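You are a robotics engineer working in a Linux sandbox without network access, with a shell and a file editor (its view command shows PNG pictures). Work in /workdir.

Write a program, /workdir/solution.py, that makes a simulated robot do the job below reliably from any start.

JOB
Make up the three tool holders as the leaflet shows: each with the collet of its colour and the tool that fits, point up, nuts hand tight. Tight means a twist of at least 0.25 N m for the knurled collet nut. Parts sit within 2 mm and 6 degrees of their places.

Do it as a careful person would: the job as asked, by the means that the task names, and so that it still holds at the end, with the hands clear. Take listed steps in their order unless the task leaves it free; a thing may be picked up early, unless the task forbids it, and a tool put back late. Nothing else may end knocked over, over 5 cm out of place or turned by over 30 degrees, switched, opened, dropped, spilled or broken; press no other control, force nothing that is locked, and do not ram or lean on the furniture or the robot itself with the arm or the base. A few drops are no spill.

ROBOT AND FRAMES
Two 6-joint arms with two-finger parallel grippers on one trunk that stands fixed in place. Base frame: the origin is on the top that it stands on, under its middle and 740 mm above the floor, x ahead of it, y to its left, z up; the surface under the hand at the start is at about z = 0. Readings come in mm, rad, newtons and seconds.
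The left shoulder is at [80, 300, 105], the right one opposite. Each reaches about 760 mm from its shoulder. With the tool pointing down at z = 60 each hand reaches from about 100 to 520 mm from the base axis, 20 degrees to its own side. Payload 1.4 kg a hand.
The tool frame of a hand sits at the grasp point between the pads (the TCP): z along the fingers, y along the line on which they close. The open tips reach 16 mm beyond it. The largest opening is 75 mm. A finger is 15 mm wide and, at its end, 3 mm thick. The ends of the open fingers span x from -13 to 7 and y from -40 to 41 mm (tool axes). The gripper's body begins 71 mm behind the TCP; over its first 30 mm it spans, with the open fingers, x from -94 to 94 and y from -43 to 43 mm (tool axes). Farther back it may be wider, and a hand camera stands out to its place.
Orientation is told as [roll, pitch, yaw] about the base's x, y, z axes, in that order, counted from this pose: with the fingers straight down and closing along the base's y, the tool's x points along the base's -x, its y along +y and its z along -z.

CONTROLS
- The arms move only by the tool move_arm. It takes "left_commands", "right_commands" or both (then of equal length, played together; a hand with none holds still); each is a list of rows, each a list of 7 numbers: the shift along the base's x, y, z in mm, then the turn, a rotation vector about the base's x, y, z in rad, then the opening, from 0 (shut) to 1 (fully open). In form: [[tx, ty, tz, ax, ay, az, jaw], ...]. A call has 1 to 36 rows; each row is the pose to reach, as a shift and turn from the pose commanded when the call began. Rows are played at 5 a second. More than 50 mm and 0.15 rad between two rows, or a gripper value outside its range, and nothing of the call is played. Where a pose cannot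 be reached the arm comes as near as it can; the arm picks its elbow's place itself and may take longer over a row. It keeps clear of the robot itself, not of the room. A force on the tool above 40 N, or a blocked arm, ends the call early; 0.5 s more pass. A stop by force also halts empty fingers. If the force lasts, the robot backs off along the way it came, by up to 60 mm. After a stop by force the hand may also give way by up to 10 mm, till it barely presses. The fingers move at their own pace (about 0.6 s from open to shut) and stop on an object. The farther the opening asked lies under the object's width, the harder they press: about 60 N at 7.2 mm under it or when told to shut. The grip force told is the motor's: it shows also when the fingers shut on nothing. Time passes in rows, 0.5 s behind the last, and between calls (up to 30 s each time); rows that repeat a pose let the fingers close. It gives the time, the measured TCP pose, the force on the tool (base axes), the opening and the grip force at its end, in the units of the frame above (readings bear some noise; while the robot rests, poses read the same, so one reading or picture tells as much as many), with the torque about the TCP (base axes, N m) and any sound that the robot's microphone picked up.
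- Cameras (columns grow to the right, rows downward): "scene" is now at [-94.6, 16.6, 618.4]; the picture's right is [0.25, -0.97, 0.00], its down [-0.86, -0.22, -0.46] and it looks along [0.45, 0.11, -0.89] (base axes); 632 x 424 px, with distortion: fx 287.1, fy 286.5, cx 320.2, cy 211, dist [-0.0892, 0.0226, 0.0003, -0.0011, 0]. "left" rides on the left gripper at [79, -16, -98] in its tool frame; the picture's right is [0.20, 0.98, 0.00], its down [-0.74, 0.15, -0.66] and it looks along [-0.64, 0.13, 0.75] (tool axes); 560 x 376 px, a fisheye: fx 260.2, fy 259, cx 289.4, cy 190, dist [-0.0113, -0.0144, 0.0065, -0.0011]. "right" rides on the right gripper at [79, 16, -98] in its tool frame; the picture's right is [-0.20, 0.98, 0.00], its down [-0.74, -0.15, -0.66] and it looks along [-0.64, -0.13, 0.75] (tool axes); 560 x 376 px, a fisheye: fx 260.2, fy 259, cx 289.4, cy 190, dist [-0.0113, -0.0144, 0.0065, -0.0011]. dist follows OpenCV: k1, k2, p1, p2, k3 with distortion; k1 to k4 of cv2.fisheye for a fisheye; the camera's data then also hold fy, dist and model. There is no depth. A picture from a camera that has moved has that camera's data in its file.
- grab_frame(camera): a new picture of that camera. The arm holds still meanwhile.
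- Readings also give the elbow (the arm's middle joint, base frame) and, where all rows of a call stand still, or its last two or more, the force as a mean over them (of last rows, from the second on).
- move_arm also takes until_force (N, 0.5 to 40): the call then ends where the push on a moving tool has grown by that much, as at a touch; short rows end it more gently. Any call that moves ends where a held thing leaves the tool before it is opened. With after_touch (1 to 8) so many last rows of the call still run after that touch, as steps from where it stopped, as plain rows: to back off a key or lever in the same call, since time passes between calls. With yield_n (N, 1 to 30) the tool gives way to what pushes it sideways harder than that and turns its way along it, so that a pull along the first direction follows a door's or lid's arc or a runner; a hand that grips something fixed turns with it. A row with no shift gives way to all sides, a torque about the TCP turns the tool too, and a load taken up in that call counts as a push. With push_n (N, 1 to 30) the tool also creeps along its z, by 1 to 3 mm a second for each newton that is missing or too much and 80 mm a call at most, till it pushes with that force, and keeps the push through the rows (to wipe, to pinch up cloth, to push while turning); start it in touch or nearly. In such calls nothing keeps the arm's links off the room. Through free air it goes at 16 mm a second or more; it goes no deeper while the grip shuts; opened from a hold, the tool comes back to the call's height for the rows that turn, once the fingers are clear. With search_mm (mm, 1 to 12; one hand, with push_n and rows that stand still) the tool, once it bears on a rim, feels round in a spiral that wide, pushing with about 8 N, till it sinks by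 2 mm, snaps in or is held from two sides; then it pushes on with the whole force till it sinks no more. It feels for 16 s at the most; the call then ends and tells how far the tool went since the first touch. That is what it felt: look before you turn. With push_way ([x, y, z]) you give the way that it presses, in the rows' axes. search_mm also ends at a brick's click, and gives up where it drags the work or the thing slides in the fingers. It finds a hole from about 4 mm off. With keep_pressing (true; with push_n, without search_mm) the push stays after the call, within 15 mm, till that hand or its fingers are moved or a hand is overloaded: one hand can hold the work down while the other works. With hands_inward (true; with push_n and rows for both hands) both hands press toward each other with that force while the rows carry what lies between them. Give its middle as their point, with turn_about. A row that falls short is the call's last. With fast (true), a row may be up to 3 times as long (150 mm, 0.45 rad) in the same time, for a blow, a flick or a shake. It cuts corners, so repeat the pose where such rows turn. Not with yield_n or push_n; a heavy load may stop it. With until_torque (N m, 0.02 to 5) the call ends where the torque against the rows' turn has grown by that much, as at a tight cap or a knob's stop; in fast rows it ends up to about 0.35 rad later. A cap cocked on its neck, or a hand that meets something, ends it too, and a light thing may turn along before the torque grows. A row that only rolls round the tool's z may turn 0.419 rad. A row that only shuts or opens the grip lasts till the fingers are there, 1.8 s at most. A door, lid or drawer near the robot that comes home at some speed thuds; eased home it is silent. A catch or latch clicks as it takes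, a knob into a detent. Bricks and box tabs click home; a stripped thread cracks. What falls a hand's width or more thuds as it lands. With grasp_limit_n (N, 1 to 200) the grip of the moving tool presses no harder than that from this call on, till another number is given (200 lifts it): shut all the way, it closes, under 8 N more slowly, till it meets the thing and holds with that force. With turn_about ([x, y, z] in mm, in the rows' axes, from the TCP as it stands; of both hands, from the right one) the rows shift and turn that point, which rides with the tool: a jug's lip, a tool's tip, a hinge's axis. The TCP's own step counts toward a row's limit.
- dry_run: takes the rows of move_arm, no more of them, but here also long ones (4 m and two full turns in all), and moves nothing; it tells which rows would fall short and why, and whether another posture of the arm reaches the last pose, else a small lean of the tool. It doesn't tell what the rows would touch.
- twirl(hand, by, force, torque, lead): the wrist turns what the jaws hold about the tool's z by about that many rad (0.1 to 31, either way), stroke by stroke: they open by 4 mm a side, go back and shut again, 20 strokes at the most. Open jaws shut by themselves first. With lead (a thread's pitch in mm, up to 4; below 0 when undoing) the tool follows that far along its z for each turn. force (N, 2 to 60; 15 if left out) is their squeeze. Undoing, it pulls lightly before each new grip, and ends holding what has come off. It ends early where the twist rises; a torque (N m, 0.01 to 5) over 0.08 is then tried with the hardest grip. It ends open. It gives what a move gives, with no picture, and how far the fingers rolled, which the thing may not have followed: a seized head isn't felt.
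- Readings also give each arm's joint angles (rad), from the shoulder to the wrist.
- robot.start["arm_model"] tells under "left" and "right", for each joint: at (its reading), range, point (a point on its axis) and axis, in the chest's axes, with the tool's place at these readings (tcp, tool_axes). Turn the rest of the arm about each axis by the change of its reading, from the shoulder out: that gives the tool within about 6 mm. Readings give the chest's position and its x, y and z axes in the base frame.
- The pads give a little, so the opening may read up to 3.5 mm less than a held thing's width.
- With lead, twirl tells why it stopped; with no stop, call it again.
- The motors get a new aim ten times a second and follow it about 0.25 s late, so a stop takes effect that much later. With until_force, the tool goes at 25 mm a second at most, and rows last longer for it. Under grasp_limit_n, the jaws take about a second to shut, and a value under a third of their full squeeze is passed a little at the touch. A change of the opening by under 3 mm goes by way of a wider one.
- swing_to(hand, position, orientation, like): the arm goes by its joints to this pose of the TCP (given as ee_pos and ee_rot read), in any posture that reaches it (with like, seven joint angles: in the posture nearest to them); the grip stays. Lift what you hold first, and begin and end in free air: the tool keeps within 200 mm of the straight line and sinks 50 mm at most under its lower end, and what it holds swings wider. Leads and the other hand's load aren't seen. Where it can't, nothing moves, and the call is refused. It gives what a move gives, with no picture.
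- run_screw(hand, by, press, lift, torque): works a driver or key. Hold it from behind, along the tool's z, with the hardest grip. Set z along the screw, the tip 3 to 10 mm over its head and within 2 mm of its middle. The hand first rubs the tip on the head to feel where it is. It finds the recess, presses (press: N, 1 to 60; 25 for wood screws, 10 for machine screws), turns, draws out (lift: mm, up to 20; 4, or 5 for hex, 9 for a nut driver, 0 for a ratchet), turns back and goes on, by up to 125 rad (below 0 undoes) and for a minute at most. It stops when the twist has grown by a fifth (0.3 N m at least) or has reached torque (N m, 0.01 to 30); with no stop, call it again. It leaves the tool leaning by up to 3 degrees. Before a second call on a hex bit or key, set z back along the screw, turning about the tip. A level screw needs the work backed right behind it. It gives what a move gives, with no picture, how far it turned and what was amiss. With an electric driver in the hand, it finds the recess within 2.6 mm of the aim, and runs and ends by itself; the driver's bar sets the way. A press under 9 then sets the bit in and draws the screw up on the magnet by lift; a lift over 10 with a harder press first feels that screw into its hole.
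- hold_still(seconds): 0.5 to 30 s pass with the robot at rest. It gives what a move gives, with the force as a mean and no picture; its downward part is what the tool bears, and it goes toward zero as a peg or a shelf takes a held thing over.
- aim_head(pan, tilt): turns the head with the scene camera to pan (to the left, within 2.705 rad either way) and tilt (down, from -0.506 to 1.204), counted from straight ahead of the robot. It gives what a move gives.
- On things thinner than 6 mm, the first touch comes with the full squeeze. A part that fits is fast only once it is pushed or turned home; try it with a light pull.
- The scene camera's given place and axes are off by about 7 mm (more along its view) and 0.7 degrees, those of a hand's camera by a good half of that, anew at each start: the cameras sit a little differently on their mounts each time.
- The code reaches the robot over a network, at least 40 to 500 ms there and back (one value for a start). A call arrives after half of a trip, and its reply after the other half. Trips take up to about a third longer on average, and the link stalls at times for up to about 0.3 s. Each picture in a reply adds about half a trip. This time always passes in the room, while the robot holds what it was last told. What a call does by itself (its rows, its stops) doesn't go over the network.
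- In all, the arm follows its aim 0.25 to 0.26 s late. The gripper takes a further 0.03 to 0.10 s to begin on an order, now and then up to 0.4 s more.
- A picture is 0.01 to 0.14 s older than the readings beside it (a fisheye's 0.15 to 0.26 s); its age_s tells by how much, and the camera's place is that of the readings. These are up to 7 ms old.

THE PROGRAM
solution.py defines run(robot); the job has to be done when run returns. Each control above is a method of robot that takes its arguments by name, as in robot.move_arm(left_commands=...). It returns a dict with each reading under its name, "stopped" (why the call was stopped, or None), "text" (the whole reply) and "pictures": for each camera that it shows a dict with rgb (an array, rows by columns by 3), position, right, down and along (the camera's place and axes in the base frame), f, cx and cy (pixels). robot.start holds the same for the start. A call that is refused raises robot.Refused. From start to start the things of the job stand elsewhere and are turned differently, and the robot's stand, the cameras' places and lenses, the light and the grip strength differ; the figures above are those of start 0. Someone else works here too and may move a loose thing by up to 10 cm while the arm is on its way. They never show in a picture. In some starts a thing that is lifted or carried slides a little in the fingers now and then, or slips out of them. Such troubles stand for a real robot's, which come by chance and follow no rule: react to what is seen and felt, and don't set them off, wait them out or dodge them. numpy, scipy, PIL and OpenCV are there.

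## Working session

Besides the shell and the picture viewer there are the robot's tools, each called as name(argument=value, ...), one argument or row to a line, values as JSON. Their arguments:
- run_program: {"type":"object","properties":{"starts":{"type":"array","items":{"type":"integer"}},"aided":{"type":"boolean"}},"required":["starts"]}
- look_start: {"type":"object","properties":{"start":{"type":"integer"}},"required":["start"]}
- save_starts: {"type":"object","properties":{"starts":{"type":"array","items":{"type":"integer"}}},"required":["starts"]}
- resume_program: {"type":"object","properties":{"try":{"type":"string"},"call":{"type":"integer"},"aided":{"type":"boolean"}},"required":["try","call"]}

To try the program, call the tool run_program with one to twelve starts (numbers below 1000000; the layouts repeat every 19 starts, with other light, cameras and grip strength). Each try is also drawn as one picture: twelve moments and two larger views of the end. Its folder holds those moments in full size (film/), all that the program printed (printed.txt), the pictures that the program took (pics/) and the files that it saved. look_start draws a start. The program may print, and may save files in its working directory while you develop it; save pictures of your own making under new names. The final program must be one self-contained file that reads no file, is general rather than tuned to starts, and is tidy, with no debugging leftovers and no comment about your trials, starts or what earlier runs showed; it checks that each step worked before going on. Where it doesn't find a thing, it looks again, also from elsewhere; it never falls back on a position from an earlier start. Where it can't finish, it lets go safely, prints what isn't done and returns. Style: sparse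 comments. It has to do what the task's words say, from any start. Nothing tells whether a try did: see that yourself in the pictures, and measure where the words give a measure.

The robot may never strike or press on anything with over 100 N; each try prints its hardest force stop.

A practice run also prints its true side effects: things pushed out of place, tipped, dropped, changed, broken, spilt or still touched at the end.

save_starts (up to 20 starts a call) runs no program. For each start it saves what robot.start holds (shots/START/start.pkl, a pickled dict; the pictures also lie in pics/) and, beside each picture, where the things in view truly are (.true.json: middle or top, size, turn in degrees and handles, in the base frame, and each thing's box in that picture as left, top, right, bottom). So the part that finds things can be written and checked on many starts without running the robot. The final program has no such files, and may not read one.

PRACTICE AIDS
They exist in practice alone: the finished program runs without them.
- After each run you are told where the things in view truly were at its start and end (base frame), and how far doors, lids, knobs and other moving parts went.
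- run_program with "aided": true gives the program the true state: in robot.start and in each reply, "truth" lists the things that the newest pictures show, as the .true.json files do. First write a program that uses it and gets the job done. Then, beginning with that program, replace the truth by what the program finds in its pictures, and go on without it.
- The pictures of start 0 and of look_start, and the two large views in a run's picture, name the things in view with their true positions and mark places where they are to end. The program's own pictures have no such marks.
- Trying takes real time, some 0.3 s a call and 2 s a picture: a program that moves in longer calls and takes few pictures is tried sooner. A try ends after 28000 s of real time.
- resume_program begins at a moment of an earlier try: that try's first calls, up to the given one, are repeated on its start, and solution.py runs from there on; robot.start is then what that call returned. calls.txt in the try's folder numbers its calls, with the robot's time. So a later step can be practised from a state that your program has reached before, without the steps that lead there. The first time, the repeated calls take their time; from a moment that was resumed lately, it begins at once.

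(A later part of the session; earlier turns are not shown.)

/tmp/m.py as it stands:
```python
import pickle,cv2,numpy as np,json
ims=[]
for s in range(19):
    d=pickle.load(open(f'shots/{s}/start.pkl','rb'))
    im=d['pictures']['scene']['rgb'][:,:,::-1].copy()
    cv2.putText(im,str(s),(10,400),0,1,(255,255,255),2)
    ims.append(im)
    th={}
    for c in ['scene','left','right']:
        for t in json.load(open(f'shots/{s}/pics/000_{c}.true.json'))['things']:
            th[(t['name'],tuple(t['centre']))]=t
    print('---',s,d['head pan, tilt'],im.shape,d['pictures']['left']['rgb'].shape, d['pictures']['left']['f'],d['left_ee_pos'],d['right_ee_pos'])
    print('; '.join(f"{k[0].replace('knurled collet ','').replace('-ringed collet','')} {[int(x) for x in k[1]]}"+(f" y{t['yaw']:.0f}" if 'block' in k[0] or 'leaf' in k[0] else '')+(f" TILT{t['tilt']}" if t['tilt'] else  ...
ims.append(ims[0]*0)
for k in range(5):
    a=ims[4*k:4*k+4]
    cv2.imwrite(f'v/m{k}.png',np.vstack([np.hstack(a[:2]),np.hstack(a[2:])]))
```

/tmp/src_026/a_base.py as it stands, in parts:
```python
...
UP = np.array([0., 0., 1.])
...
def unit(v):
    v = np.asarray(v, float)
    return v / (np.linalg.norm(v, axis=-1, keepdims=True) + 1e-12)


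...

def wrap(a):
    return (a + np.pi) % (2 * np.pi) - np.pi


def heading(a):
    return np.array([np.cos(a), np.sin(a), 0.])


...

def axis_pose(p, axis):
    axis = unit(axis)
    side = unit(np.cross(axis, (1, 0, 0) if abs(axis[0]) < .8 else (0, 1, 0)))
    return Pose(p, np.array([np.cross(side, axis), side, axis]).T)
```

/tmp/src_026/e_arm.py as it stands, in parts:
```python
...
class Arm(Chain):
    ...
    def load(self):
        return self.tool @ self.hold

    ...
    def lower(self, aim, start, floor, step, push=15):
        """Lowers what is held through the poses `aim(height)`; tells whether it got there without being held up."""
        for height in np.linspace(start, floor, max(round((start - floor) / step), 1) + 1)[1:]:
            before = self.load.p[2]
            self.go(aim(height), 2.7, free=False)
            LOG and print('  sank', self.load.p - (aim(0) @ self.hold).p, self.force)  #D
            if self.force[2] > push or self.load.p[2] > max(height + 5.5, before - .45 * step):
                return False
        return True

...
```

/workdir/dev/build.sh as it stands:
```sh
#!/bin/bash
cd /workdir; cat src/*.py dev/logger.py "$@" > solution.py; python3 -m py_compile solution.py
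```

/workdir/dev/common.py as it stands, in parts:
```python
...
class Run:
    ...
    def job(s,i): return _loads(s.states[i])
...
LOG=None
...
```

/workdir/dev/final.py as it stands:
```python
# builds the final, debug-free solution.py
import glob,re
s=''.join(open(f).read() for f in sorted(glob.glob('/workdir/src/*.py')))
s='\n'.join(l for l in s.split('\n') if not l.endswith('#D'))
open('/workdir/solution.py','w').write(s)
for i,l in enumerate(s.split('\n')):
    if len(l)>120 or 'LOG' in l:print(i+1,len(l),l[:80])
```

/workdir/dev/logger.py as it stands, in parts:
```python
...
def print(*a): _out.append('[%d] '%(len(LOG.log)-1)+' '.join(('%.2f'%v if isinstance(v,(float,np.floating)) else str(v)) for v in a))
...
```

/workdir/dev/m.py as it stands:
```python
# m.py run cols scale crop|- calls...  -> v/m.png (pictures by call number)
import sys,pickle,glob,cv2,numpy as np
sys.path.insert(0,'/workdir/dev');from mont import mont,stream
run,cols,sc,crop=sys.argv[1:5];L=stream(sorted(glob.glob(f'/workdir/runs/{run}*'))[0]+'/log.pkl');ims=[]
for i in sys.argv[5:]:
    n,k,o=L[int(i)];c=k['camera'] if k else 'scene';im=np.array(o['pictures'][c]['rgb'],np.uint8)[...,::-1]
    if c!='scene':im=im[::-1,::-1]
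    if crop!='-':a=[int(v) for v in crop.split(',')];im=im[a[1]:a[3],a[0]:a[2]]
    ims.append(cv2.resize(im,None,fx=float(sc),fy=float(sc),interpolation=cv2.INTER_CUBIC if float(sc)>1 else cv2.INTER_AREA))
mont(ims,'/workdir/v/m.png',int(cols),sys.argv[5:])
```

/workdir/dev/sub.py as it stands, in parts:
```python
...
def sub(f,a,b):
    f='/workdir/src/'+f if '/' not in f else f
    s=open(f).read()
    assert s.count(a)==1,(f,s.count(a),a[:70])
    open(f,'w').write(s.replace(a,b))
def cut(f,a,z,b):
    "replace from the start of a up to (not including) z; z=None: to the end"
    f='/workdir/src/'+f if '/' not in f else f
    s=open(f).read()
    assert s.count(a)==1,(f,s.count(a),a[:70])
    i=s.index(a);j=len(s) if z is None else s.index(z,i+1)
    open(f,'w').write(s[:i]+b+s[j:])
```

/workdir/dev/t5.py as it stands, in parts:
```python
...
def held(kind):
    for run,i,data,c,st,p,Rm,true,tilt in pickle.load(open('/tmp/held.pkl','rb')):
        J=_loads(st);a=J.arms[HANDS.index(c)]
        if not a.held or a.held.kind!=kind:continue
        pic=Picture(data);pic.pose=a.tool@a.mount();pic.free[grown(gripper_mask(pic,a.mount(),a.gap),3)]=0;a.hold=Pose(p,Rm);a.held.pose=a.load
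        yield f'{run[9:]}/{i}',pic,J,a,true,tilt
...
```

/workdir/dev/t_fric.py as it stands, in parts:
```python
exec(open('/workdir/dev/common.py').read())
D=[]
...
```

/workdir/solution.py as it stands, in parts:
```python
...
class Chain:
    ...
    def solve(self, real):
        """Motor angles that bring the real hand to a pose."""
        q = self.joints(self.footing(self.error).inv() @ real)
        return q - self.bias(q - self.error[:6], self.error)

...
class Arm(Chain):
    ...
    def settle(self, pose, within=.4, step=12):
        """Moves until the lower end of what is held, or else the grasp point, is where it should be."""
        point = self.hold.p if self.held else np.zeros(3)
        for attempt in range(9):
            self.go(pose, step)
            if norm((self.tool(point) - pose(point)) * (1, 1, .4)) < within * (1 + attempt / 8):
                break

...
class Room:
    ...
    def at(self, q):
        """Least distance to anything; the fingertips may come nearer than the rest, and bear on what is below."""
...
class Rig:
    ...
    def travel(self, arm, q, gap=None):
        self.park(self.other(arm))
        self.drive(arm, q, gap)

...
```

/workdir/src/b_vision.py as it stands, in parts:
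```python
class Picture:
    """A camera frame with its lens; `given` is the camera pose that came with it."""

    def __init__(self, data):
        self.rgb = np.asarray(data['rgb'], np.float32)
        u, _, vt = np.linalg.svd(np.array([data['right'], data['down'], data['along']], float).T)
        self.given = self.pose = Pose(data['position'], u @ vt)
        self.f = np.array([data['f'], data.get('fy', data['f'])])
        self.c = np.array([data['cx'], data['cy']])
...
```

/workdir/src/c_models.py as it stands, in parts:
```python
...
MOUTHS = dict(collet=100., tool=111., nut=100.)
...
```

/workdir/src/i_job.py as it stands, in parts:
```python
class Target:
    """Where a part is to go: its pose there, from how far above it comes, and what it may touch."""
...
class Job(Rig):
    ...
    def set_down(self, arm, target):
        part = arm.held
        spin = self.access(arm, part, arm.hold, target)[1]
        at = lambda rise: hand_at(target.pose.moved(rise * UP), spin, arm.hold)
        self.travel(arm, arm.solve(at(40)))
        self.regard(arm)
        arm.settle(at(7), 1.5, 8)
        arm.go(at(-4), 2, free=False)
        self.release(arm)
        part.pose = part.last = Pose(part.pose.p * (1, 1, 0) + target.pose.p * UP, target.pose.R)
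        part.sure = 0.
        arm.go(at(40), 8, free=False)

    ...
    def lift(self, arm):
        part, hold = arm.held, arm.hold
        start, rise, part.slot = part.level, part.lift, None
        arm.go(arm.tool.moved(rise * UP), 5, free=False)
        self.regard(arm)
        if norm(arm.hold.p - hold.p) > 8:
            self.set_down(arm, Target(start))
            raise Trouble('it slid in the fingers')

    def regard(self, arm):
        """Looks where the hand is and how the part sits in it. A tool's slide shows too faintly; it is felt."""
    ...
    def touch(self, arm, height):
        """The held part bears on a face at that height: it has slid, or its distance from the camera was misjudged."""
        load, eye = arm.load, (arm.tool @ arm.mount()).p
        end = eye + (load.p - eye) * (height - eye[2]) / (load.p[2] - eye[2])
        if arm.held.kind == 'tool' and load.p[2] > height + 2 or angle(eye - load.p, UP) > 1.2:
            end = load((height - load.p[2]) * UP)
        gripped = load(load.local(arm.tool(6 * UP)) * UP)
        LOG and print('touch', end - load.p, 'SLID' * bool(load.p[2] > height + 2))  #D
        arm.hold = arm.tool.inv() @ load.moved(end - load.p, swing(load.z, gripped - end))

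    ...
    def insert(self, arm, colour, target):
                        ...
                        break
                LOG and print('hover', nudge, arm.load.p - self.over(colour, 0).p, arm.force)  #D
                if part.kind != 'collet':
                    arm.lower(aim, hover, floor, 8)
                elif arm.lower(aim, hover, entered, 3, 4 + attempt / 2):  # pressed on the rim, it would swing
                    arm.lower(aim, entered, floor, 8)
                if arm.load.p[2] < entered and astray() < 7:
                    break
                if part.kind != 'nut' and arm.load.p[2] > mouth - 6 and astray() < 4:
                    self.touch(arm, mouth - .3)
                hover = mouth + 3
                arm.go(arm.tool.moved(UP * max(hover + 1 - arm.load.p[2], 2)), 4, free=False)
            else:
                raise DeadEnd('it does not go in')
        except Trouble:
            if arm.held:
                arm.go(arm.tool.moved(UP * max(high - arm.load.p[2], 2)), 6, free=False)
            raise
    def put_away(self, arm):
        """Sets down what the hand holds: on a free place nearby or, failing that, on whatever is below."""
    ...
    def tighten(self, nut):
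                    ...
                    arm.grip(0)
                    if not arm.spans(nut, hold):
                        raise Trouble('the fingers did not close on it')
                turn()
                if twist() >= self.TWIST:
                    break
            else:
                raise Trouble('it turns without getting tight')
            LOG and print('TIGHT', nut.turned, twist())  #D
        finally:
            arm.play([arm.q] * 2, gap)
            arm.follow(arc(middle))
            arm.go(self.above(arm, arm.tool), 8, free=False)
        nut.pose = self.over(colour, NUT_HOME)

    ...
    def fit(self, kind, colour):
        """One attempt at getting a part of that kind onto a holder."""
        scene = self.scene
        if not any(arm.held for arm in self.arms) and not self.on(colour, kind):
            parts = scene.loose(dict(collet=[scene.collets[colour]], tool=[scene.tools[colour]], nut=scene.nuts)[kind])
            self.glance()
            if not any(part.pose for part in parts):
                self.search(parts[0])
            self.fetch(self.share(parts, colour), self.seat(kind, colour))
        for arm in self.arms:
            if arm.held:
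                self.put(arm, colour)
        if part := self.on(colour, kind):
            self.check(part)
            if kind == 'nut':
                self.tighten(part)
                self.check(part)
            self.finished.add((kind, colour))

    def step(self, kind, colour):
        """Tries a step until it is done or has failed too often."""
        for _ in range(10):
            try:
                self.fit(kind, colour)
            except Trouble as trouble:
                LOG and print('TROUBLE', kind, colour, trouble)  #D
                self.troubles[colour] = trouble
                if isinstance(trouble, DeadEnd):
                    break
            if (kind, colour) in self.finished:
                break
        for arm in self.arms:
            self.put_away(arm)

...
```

View /workdir/v/m.png

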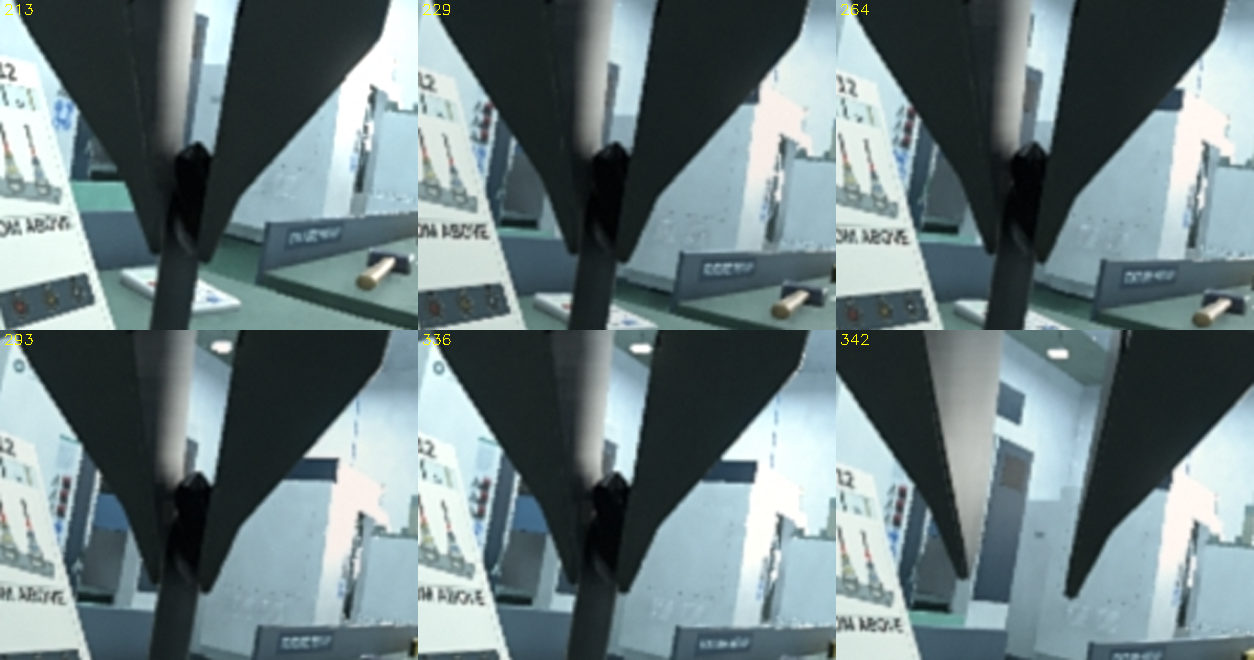

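```bash
cd /workdir && python3 dev/m.py 027_start205 4 2.6 240,20,360,140 213 229 249 264 273 280 293 336
```

```text
(no output)
```

View /workdir/v/m.png

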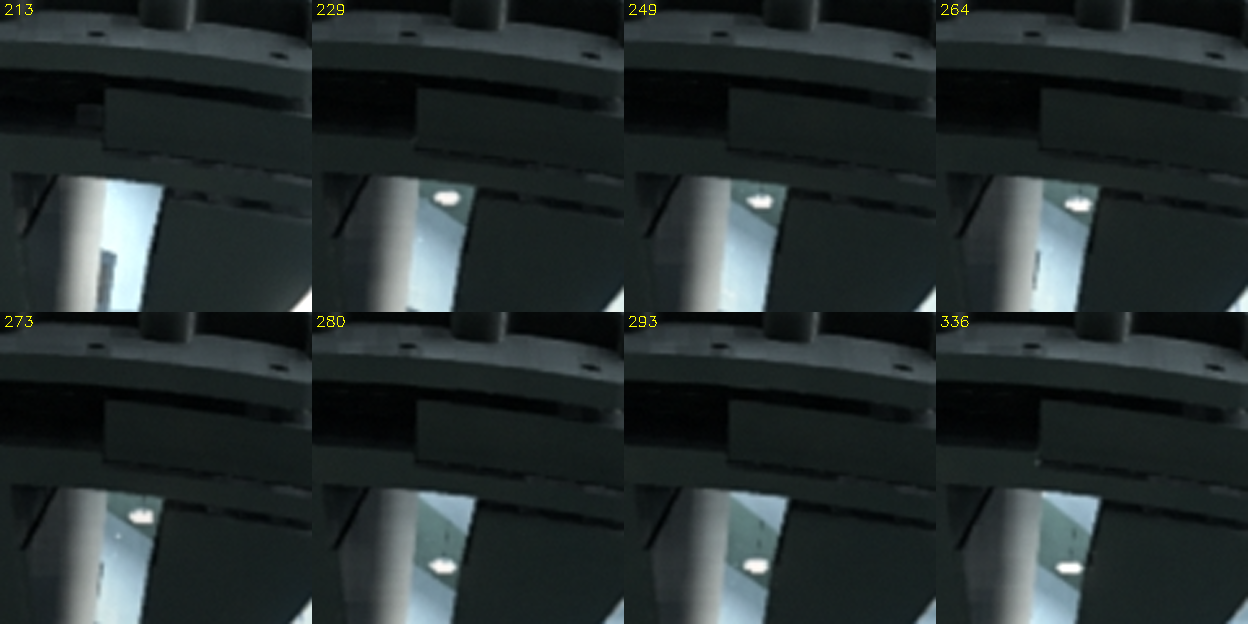

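```bash
cd /workdir && python3 dev/m.py 027_start205 4 2.3 240,240,370,370 213 229 249 264 273 280 293 336
```

```text
(no output)
```

View /workdir/v/m.png

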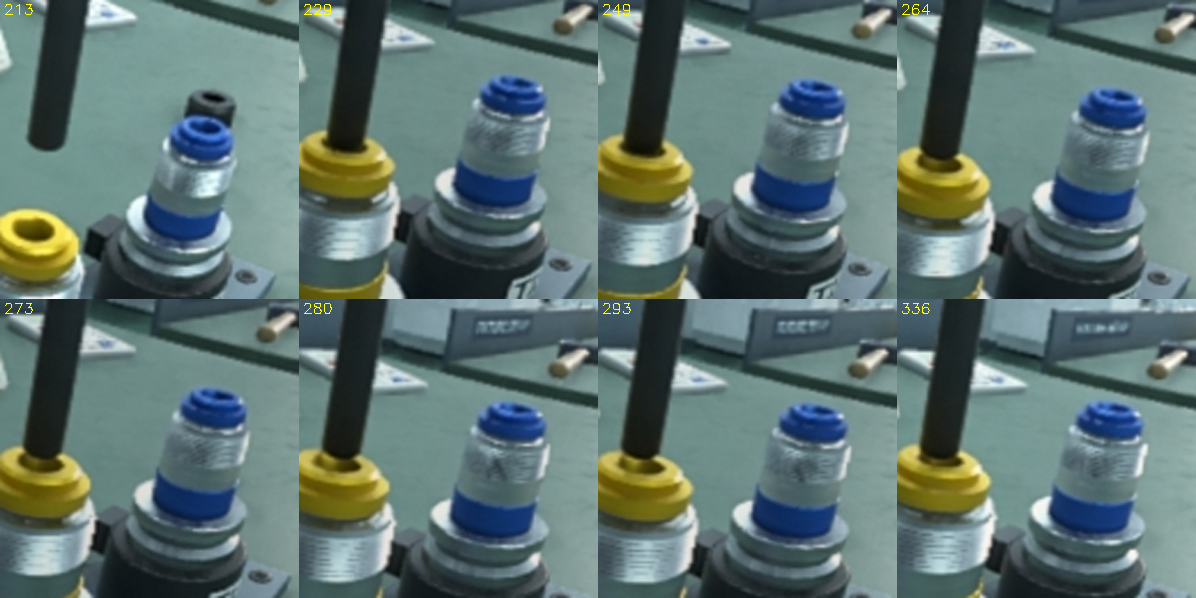

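```bash
cd /workdir && cp -r src /tmp/src_027 && cat > /tmp/e.py <<'EOF'
exec(open('/workdir/dev/sub.py').read())
sub('e_arm.py',"""        for height in np.linspace(start, floor, max(round((start - floor) / step), 1) + 1)[1:]:
""","""        stalls = 0
        for height in np.linspace(start, floor, max(round((start - floor) / step), 1) + 1)[1:]:
""")
sub('e_arm.py',"""            if self.force[2] > push or self.load.p[2] > max(height + 5.5, before - .45 * step):
""","""            stalls = stalls + 1 if self.load.p[2] > max(height + 5.5, before - .45 * step) else 0
            if stalls > 1 or self.force[2] > (min(push, 4.5) if stalls else push):
""")
cut('i_job.py',"""        end = eye + (load.p - eye) * (height - eye[2])""","""        gripped = load(""","""        early = load.p[2] - height + arm.force[2] / 12
        slid = arm.held.kind == 'tool' and early > 2.5
        end = load(-early * UP) if slid else load.p + unit(load.p - eye) * np.clip(early, -2.5, 2.5)
""")
sub('i_job.py',"'SLID' * bool(load.p[2] > height + 2)","'SLID' * bool(slid)")
sub('i_job.py',"""astray() < 4:
                    self.touch(arm, mouth - .3)""","""astray() < 6:
                    self.touch(arm, mouth)""")
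EOF
python3 /tmp/e.py; dev/p 027_start217 56 100 'look|glance|sank' | cut -c1-140;  dev/p 027_start218 236 262 'look|glance|sank' | cut -c1-140; dev/p 027_start206 120 290 'look|glance|regard|measure|ring' | cut -c1-140
```

```text
[60] measure collet yellow 0.65 [ 0.41  0.1  -0.07] 
[63] measure collet yellow 0.63 [ 0.42  0.76 -0.15] 
[65] regard 0.20 [ -0.03   0.35 -18.03] SLID 
[66]   > stopped in row 1 (right hand): the held thing left the tool; the commanded pose is now the measured one
[66] TROUBLE collet yellow it slipped out of the fingers
[67] PLAN collet yellow 2.21 right 1.79 0.00 [ 193.88 -124.72    9.72] [ 193.88 -184.04    9.49]
[73] measure collet yellow 0.62 [-0.83 -0.    0.03] 
[76] measure collet yellow 0.63 [-0.65 -0.11  0.02] 
[78] regard 0.52 [ 0.01  0.07 -0.  ]  
[80] regard 0.57 [ 0.12  0.11 -0.13]  
[87] PLAN collet yellow 0.13 right 0.78 0.00 [ 193.48 -184.14    9.49] None
[94] measure collet yellow 0.45 [0.33 0.3  0.1 ] 
[97] measure collet yellow 0.40 [1.4  0.33 0.06] 
[99] regard 0.53 [ 0.   -0.03  0.01]  
[239] measure nut 0.69 [ 0.21  1.42 -0.07] 
[242] measure nut 0.69 [ 0.23  0.43 -0.02] 
[243]   > stopped in row 9 (left hand): the held thing left the tool; the commanded pose is now the measured one
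[243] TROUBLE nut red it slipped out of the fingers
[244] PLAN nut 0.06 left 0.20 -0.42 [394.45 147.3   -0.2 ] None
[249] measure nut 0.69 [-0.74 -0.55 -0.06] 
[253] measure nut 0.70 [ 0.83 -1.06  0.31] 
[255] regard 0.67 [ 0.03 -0.    0.03]  
[257] regard 0.63 [ 0.01 -0.04  0.  ]  
[122] hover (0, 0, 0) [  0.18   0.26 138.7 ] [ 0.2 -0.1  0.1]
[123]   sank [ -0.42  -0.24 130.77] [2.8 2.4 2.5]
[124]   sank [ -1.23  -0.65 122.95] [0.2 0.2 0.7]
[125]   sank [ -0.24  -0.35 116.7 ] [0.9 2.4 2.1]
[126]   sank [ -0.07  -0.3  108.71] [1.8 2.1 1. ]
[127]   sank [  0.45  -0.9  101.23] [1.5 1.8 0.3]
[128]   sank [-0.18 -0.63 94.07] [1.9 2.7 0.7]
[129]   sank [-0.16 -0.44 86.77] [ 2.7  1.4 -0.2]
[130]   sank [-0.34 -0.2  79.81] [2.5 1.2 0.9]
[134] check tool red 0.62 0.40 [-0.07  0.07  0.22] 
[135] PLAN tool yellow 1.19 right 0.35 -1.26 [ 152.52 -373.92    4.08] None
[156] hover (0, 0, 0) [ -0.33   0.08 138.94] [-0.2  0.3  0.4]
[157]   sank [ -0.23  -0.19 131.72] [-1.6 -0.7 -0.1]
[158]   sank [ -0.43  -1.08 126.3 ] [1.5 1.9 1.8]
[159]   sank [ -0.9   -0.45 118.98] [ 2.  -0.6  1.6]
[160]   sank [ -0.69  -0.88 111.26] [1.2 0.1 1.2]
[161]   sank [ -0.41  -0.33 103.03] [1.6 0.1 0.5]
[162]   sank [-0.46 -0.69 95.47] [0.3 0.8 0.5]
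[163]   sank [-0.48 -0.85 89.06] [1.9 1.1 0.9]
[164]   sank [-0.64 -1.04 80.44] [1.2 2.5 0.8]
[168] check tool yellow 0.58 0.56 [ 0.01 -0.05 -0.21] 
[169] PLAN tool blue 0.25 right 0.35 -1.47 [ 143.32 -429.47    4.02] None
[202] hover (0, 0, 0) [ -0.42  -0.58 138.31] [-1.  -0.2 -0.7]
[203]   sank [ -1.56  -0.55 131.85] [ 0.4 -1.3  0.2]
[204]   sank [ -1.47  -0.52 123.79] [ 2.2 -0.5  1.7]
[205]   sank [ -2.02  -0.64 116.54] [1.8 0.3 1. ]
[206]   sank [ -2.12  -0.68 111.68] [ 1.5 -0.5  4.6]
[207]   sank [ -1.86  -0.59 111.56] [-0.9 -1.   7.6]
[207] touch [ 0.74  0.05 -0.86] 
[213] hover (0, 0, 0) [ -0.3   -0.59 114.48] [1.1 0.3 1.3]
[214]   sank [ -1.21  -0.57 110.54] [ 1.4 -0.9  4.9]
[215]   sank [ -0.88  -0.42 110.43] [-1.4 -0.7 11.6]
[215] touch [-0.23 -0.01  0.27] 
[229] hover (0.4, 0, 0) [  0.12   0.11 113.35] [1.9 0.4 1.7]
[230]   sank [ -1.14  -0.   110.86] [-0.6 -0.4  3.6]
[230] touch [ 0.13  0.01 -0.16] 
[244] hover (-0.4, 0, 0) [ -0.37  -0.1  113.33] [-0.9  0.5 -1.3]
[245]   sank [ -0.8   -0.32 110.38] [0.7 0.7 4. ]
[246]   sank [  0.25   0.09 110.12] [-1.3 -0.2 13.7]
[246] touch [-0.5  -0.03  0.58] 
[252] hover (1.2, 0, 0) [  1.1    0.28 113.31] [-0.3 -0.4  0.7]
[253]   sank [  0.82   0.48 107.22] [2.7 0.5 1.2]
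[254]   sank [ 1.02  0.53 99.13] [ 0.3 -0.3 -0.4]
[255]   sank [ 0.69  0.25 87.43] [-0.2  0.4 -0.7]
[256]   sank [ 0.93 -0.5  80.83] [1.2 0.7 0.1]
[260] check tool blue 0.42 0.26 [-0.03  0.16 -0.05] 
[261] PLAN nut 0.08 right 0.35 1.26 [164.36  32.89   0.15] None
[287] hover (0, 0, 0) [  0.45   0.3  103.24] [2.  1.8 0.5]
[288]   sank [-0.17 -0.53 95.46] [1.8 0.9 0.1]
[289]   sank [-0.25 -0.22 95.34] [3.3 1.2 4.7]
```

```bash
cd /workdir && python3 dev/m.py 027_start217 2 2.5 180,130,400,330 63 65; sed -n 63,69p runs/027_start217/calls.txt | cut -c1-200; python3 - <<'EOF'
exec(open('/workdir/dev/common.py').read())
R=Run('027_start217')
for i in (62,64,66):
    o=R.L[i][2];print(i,o['right_finger_gap'],o['right_gripper_force'],o['right_ee_pos'],o['text'][-200:].replace('\n',' | '), np.array(R.L[i][1]['right_commands'])[0])
EOF
```

```text
63 122.8 s grab_frame
64 125.6 s move_arm
65 126.0 s grab_frame
66 128.0 s move_arm
67 128.3 s grab_frame
68 160.2 s move_arm
69 160.5 s grab_frame
62 24.7 50.0 [178.4, -140.0, 30.7] 364.8] | right joints allow a turn about the tool's z of: [1.92, -2.618] | chest position: [-0.2, 0.1, 104.9] | chest axes: [[1.0, 0.0, 0.0], [0.0, 1.0, 0.0], [0.0, 0.0, 1.0]] | head pan, tilt: [0.002, 1.051] [0. 0. 0. 0. 0. 0. 0.]
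64 25.3 0.1 [180.1, -139.3, 76.6] 360.6] | right joints allow a turn about the tool's z of: [1.92, -2.618] | chest position: [-0.2, 0.1, 104.9] | chest axes: [[1.0, 0.0, 0.0], [0.0, 1.0, 0.0], [0.0, 0.0, 1.0]] | head pan, tilt: [0.002, 1.051] [ 3.43  4.17 12.17  0.02 -0.02 -0.    0.  ]
66 0.0 38.7 [180.1, -138.4, 77.6] ] | chest axes: [[1.0, 0.0, 0.0], [0.0, 1.0, 0.0], [0.0, 0.0, 1.0]] | head pan, tilt: [0.002, 1.051] | stopped in row 1 (right hand): the held thing left the tool; the commanded pose is now the measured one [-1.23 -1.65  4.35 -0.01  0.01  0.11  0.  ]
```

View /workdir/v/m.png

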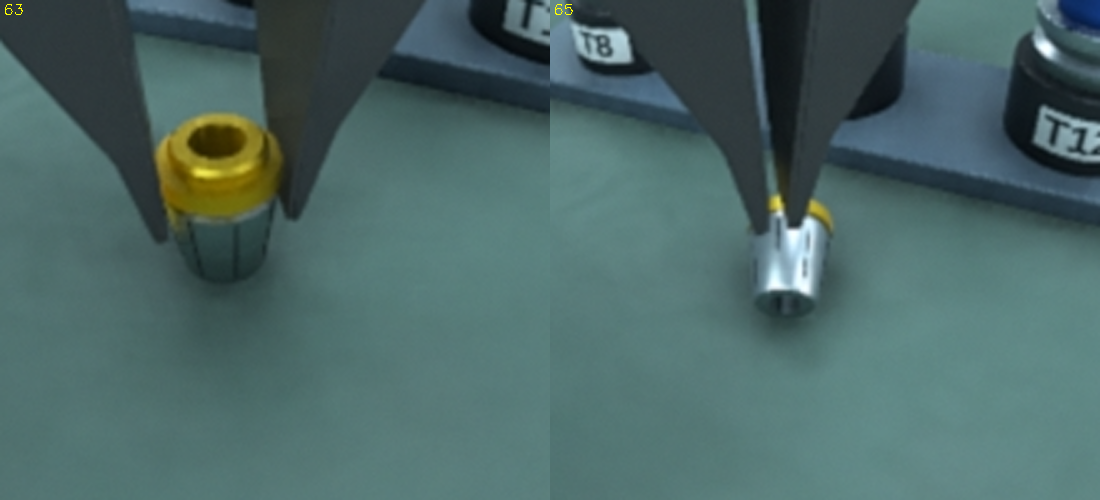

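```bash
cd /workdir && cat > /tmp/e.py <<'EOF'
exec(open('/workdir/dev/sub.py').read())
sub('i_job.py',"""        self.travel(arm, arm.solve(at(40)))
        self.regard(arm)
        arm.settle(at(7)""","""        self.travel(arm, arm.solve(at(target.rise)))
        self.regard(arm)
        arm.settle(at(7)""")
sub('i_job.py',"self.set_down(arm, Target(start))","self.set_down(arm, Target(start, 20))")
EOF
python3 /tmp/e.py; python3 dev/final.py; cat > dev/lint.py <<'EOF'
import ast,builtins,collections,symtable
src=open('/workdir/solution.py').read();T=ast.parse(src)
loads=collections.Counter();stores=collections.defaultdict(list)
for n in ast.walk(T):
    if isinstance(n,ast.Name) and isinstance(n.ctx,ast.Load):loads[n.id]+=1
    if isinstance(n,ast.Attribute):
        if isinstance(n.ctx,ast.Load):loads[n.attr]+=1
        else:stores[n.attr].append(n.lineno)
    if isinstance(n,(ast.FunctionDef,ast.ClassDef)):stores[n.name].append(n.lineno)
    if isinstance(n,ast.alias):stores[n.asname or n.name].append(0)
for b in [T]+[c for c in T.body if isinstance(c,ast.ClassDef)]:
    for s in b.body:
        if isinstance(s,ast.Assign):
            for t in s.targets:
                for n in ast.walk(t):
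                    if isinstance(n,ast.Name):stores[n.id].append(n.lineno)
print('unused',{k:v for k,v in stores.items() if not loads[k] and not k.startswith('__')})
for f in ast.walk(T):
    if isinstance(f,ast.FunctionDef):
        L={n.id for n in ast.walk(f) if isinstance(n,ast.Name) and isinstance(n.ctx,ast.Load)}
        S={n.id for n in ast.walk(f) if isinstance(n,ast.Name) and isinstance(n.ctx,ast.Store)}|{a.arg for a in f.args.args}
        if S-L-{'_'}:print(f.name,f.lineno,S-L-{'_'})
top=symtable.symtable(src,'s','exec');G={s.get_name() for s in top.get_symbols() if s.is_assigned() or s.is_imported() or s.is_namespace()}
def walk(t):
    for s in t.get_symbols():
        if s.is_global() and s.get_name() not in G and not hasattr(builtins,s.get_name()):print('undefined',s.get_name(),t.get_name())
    for c in t.get_children():walk(c)
walk(top)
EOF
python3 dev/lint.py; grep -n '#' solution.py; wc solution.py
```

```text
unused {'wrap': [45], 'axis_pose': [82]}
clear_of 971 {'self'}
hide_arms 977 {'self'}
spots 987 {'self'}
slabs 999 {'self'}
sift 1146 {'self'}
stops 1582 {'self'}
touch 1705 {'self'}
release 1783 {'self'}
above 1788 {'self'}
447:# Heights of a part's lower end: where it meets the opening that takes it, and where it comes to rest.
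451:SLIDE = 25  # how far a tool may slide in the fingers before it drops
464:# Sections of a finger in the tool frame: z, near x, far x, inner y, outer y.
1658:            if part.place[2] < 9:  # so thin that the fingertips have to bear on the bench
1722:            arm.grip(part.width + 13)  # it may have dropped into place
1751:                elif arm.lower(aim, hover, entered, 3, 4 + attempt / 2):  # pressed on the rim, it would swing
 1949 12314 96040 solution.py
```

```bash
cd /workdir && cat > /tmp/e.py <<'EOF'
exec(open('/workdir/dev/sub.py').read())
s=open('/workdir/src/a_base.py').read()
open('/workdir/dev/common.py','a').write(s[s.index('def wrap'):s.index('def heading')]+s[s.index('def axis_pose'):s.index('class Picture')])
cut('a_base.py','def wrap(a)','def heading','')
cut('a_base.py','def axis_pose(','class Picture','')
sub('i_job.py',"""            LOG and print('TIGHT', nut.turned, twist())  #D
""","""            LOG and print('TIGHT', nut.turned, twist())  #D
            print(f'The nut on the {colour} holder is tightened to {twist():.2f} N m.')
""")
sub('i_job.py',"""        for arm in self.arms:
            self.put_away(arm)
""","""        for arm in self.arms:
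            with suppress(Trouble):
                self.put_away(arm)
""")
sub('i_job.py',"""    except Trouble as trouble:
        print(f'Stopped early: {trouble}.')""","""    except Exception as error:  # whatever it is, the hands still have to let go
        LOG and print(_tb.format_exc())  #D
        print(f'Stopped early: {error}.')""")
EOF
python3 /tmp/e.py; python3 dev/final.py; python3 dev/lint.py | grep -v self; dev/build.sh; python3 - <<'EOF'
exec(open('/workdir/dev/common.py').read())
R=Run('027_start205')
for i in (88,100,218,250,377):
    J=R.job(i);a=[a for a in J.arms if a.held][0];a.hold=[a for a in R.job(i-1).arms if a.held][0].hold;p=a.load.p;J.touch(a,MOUTHS[a.held.kind]);print(p[2],a.force[2],a.load.p-p)
EOF
```

```text
unused {'wrap': [45], 'axis_pose': [82]}
96.79417966070004 -1.3 [-1.24  1.67  1.38]
100.43811050766371 2.7 [ 0.36 -0.49 -0.27]
107.42718872747028 0.9 [-1.29  1.77  1.21]
113.22913224473336 9.0 [ 0.04 -0.01 -2.98]
112.01201270437336 4.6 [ 0.87  0.25 -1.06]Traceback (most recent call last):
  File "/tmp/e.py", line 3, in <module>
    open('/workdir/dev/common.py','a').write(s[s.index('def wrap'):s.index('def heading')]+s[s.index('def axis_pose'):s.index('class Picture')])
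                                                                                                                      ~~~~~~~^^^^^^^^^^^^^^^^^
ValueError: substring not found
```

```bash
cd /workdir && sed -i "s/s\[s.index('def axis_pose'):s.index('class Picture')\]/s[s.index('def axis_pose'):]/; s/'def axis_pose(','class Picture'/'def axis_pose(',None/" /tmp/e.py && python3 /tmp/e.py; python3 dev/final.py; python3 dev/lint.py | grep -v self; sed -n 70,84p solution.py; dev/build.sh
```

```text
unused {}
        R = rot(turn)
        about = self.p if about is None else about
        return Pose(about + R @ (self.p - about) + shift, R @ self.R)

    def to(self, other):
        return other.p - self.p, rotvec(other.R @ self.R.T)


class Picture:
    """A camera frame with its lens; `given` is the camera pose that came with it."""

    def __init__(self, data):
        self.rgb = np.asarray(data['rgb'], np.float32)
        u, _, vt = np.linalg.svd(np.array([data['right'], data['down'], data['along']], float).T)
        self.given = self.pose = Pose(data['position'], u @ vt)
```

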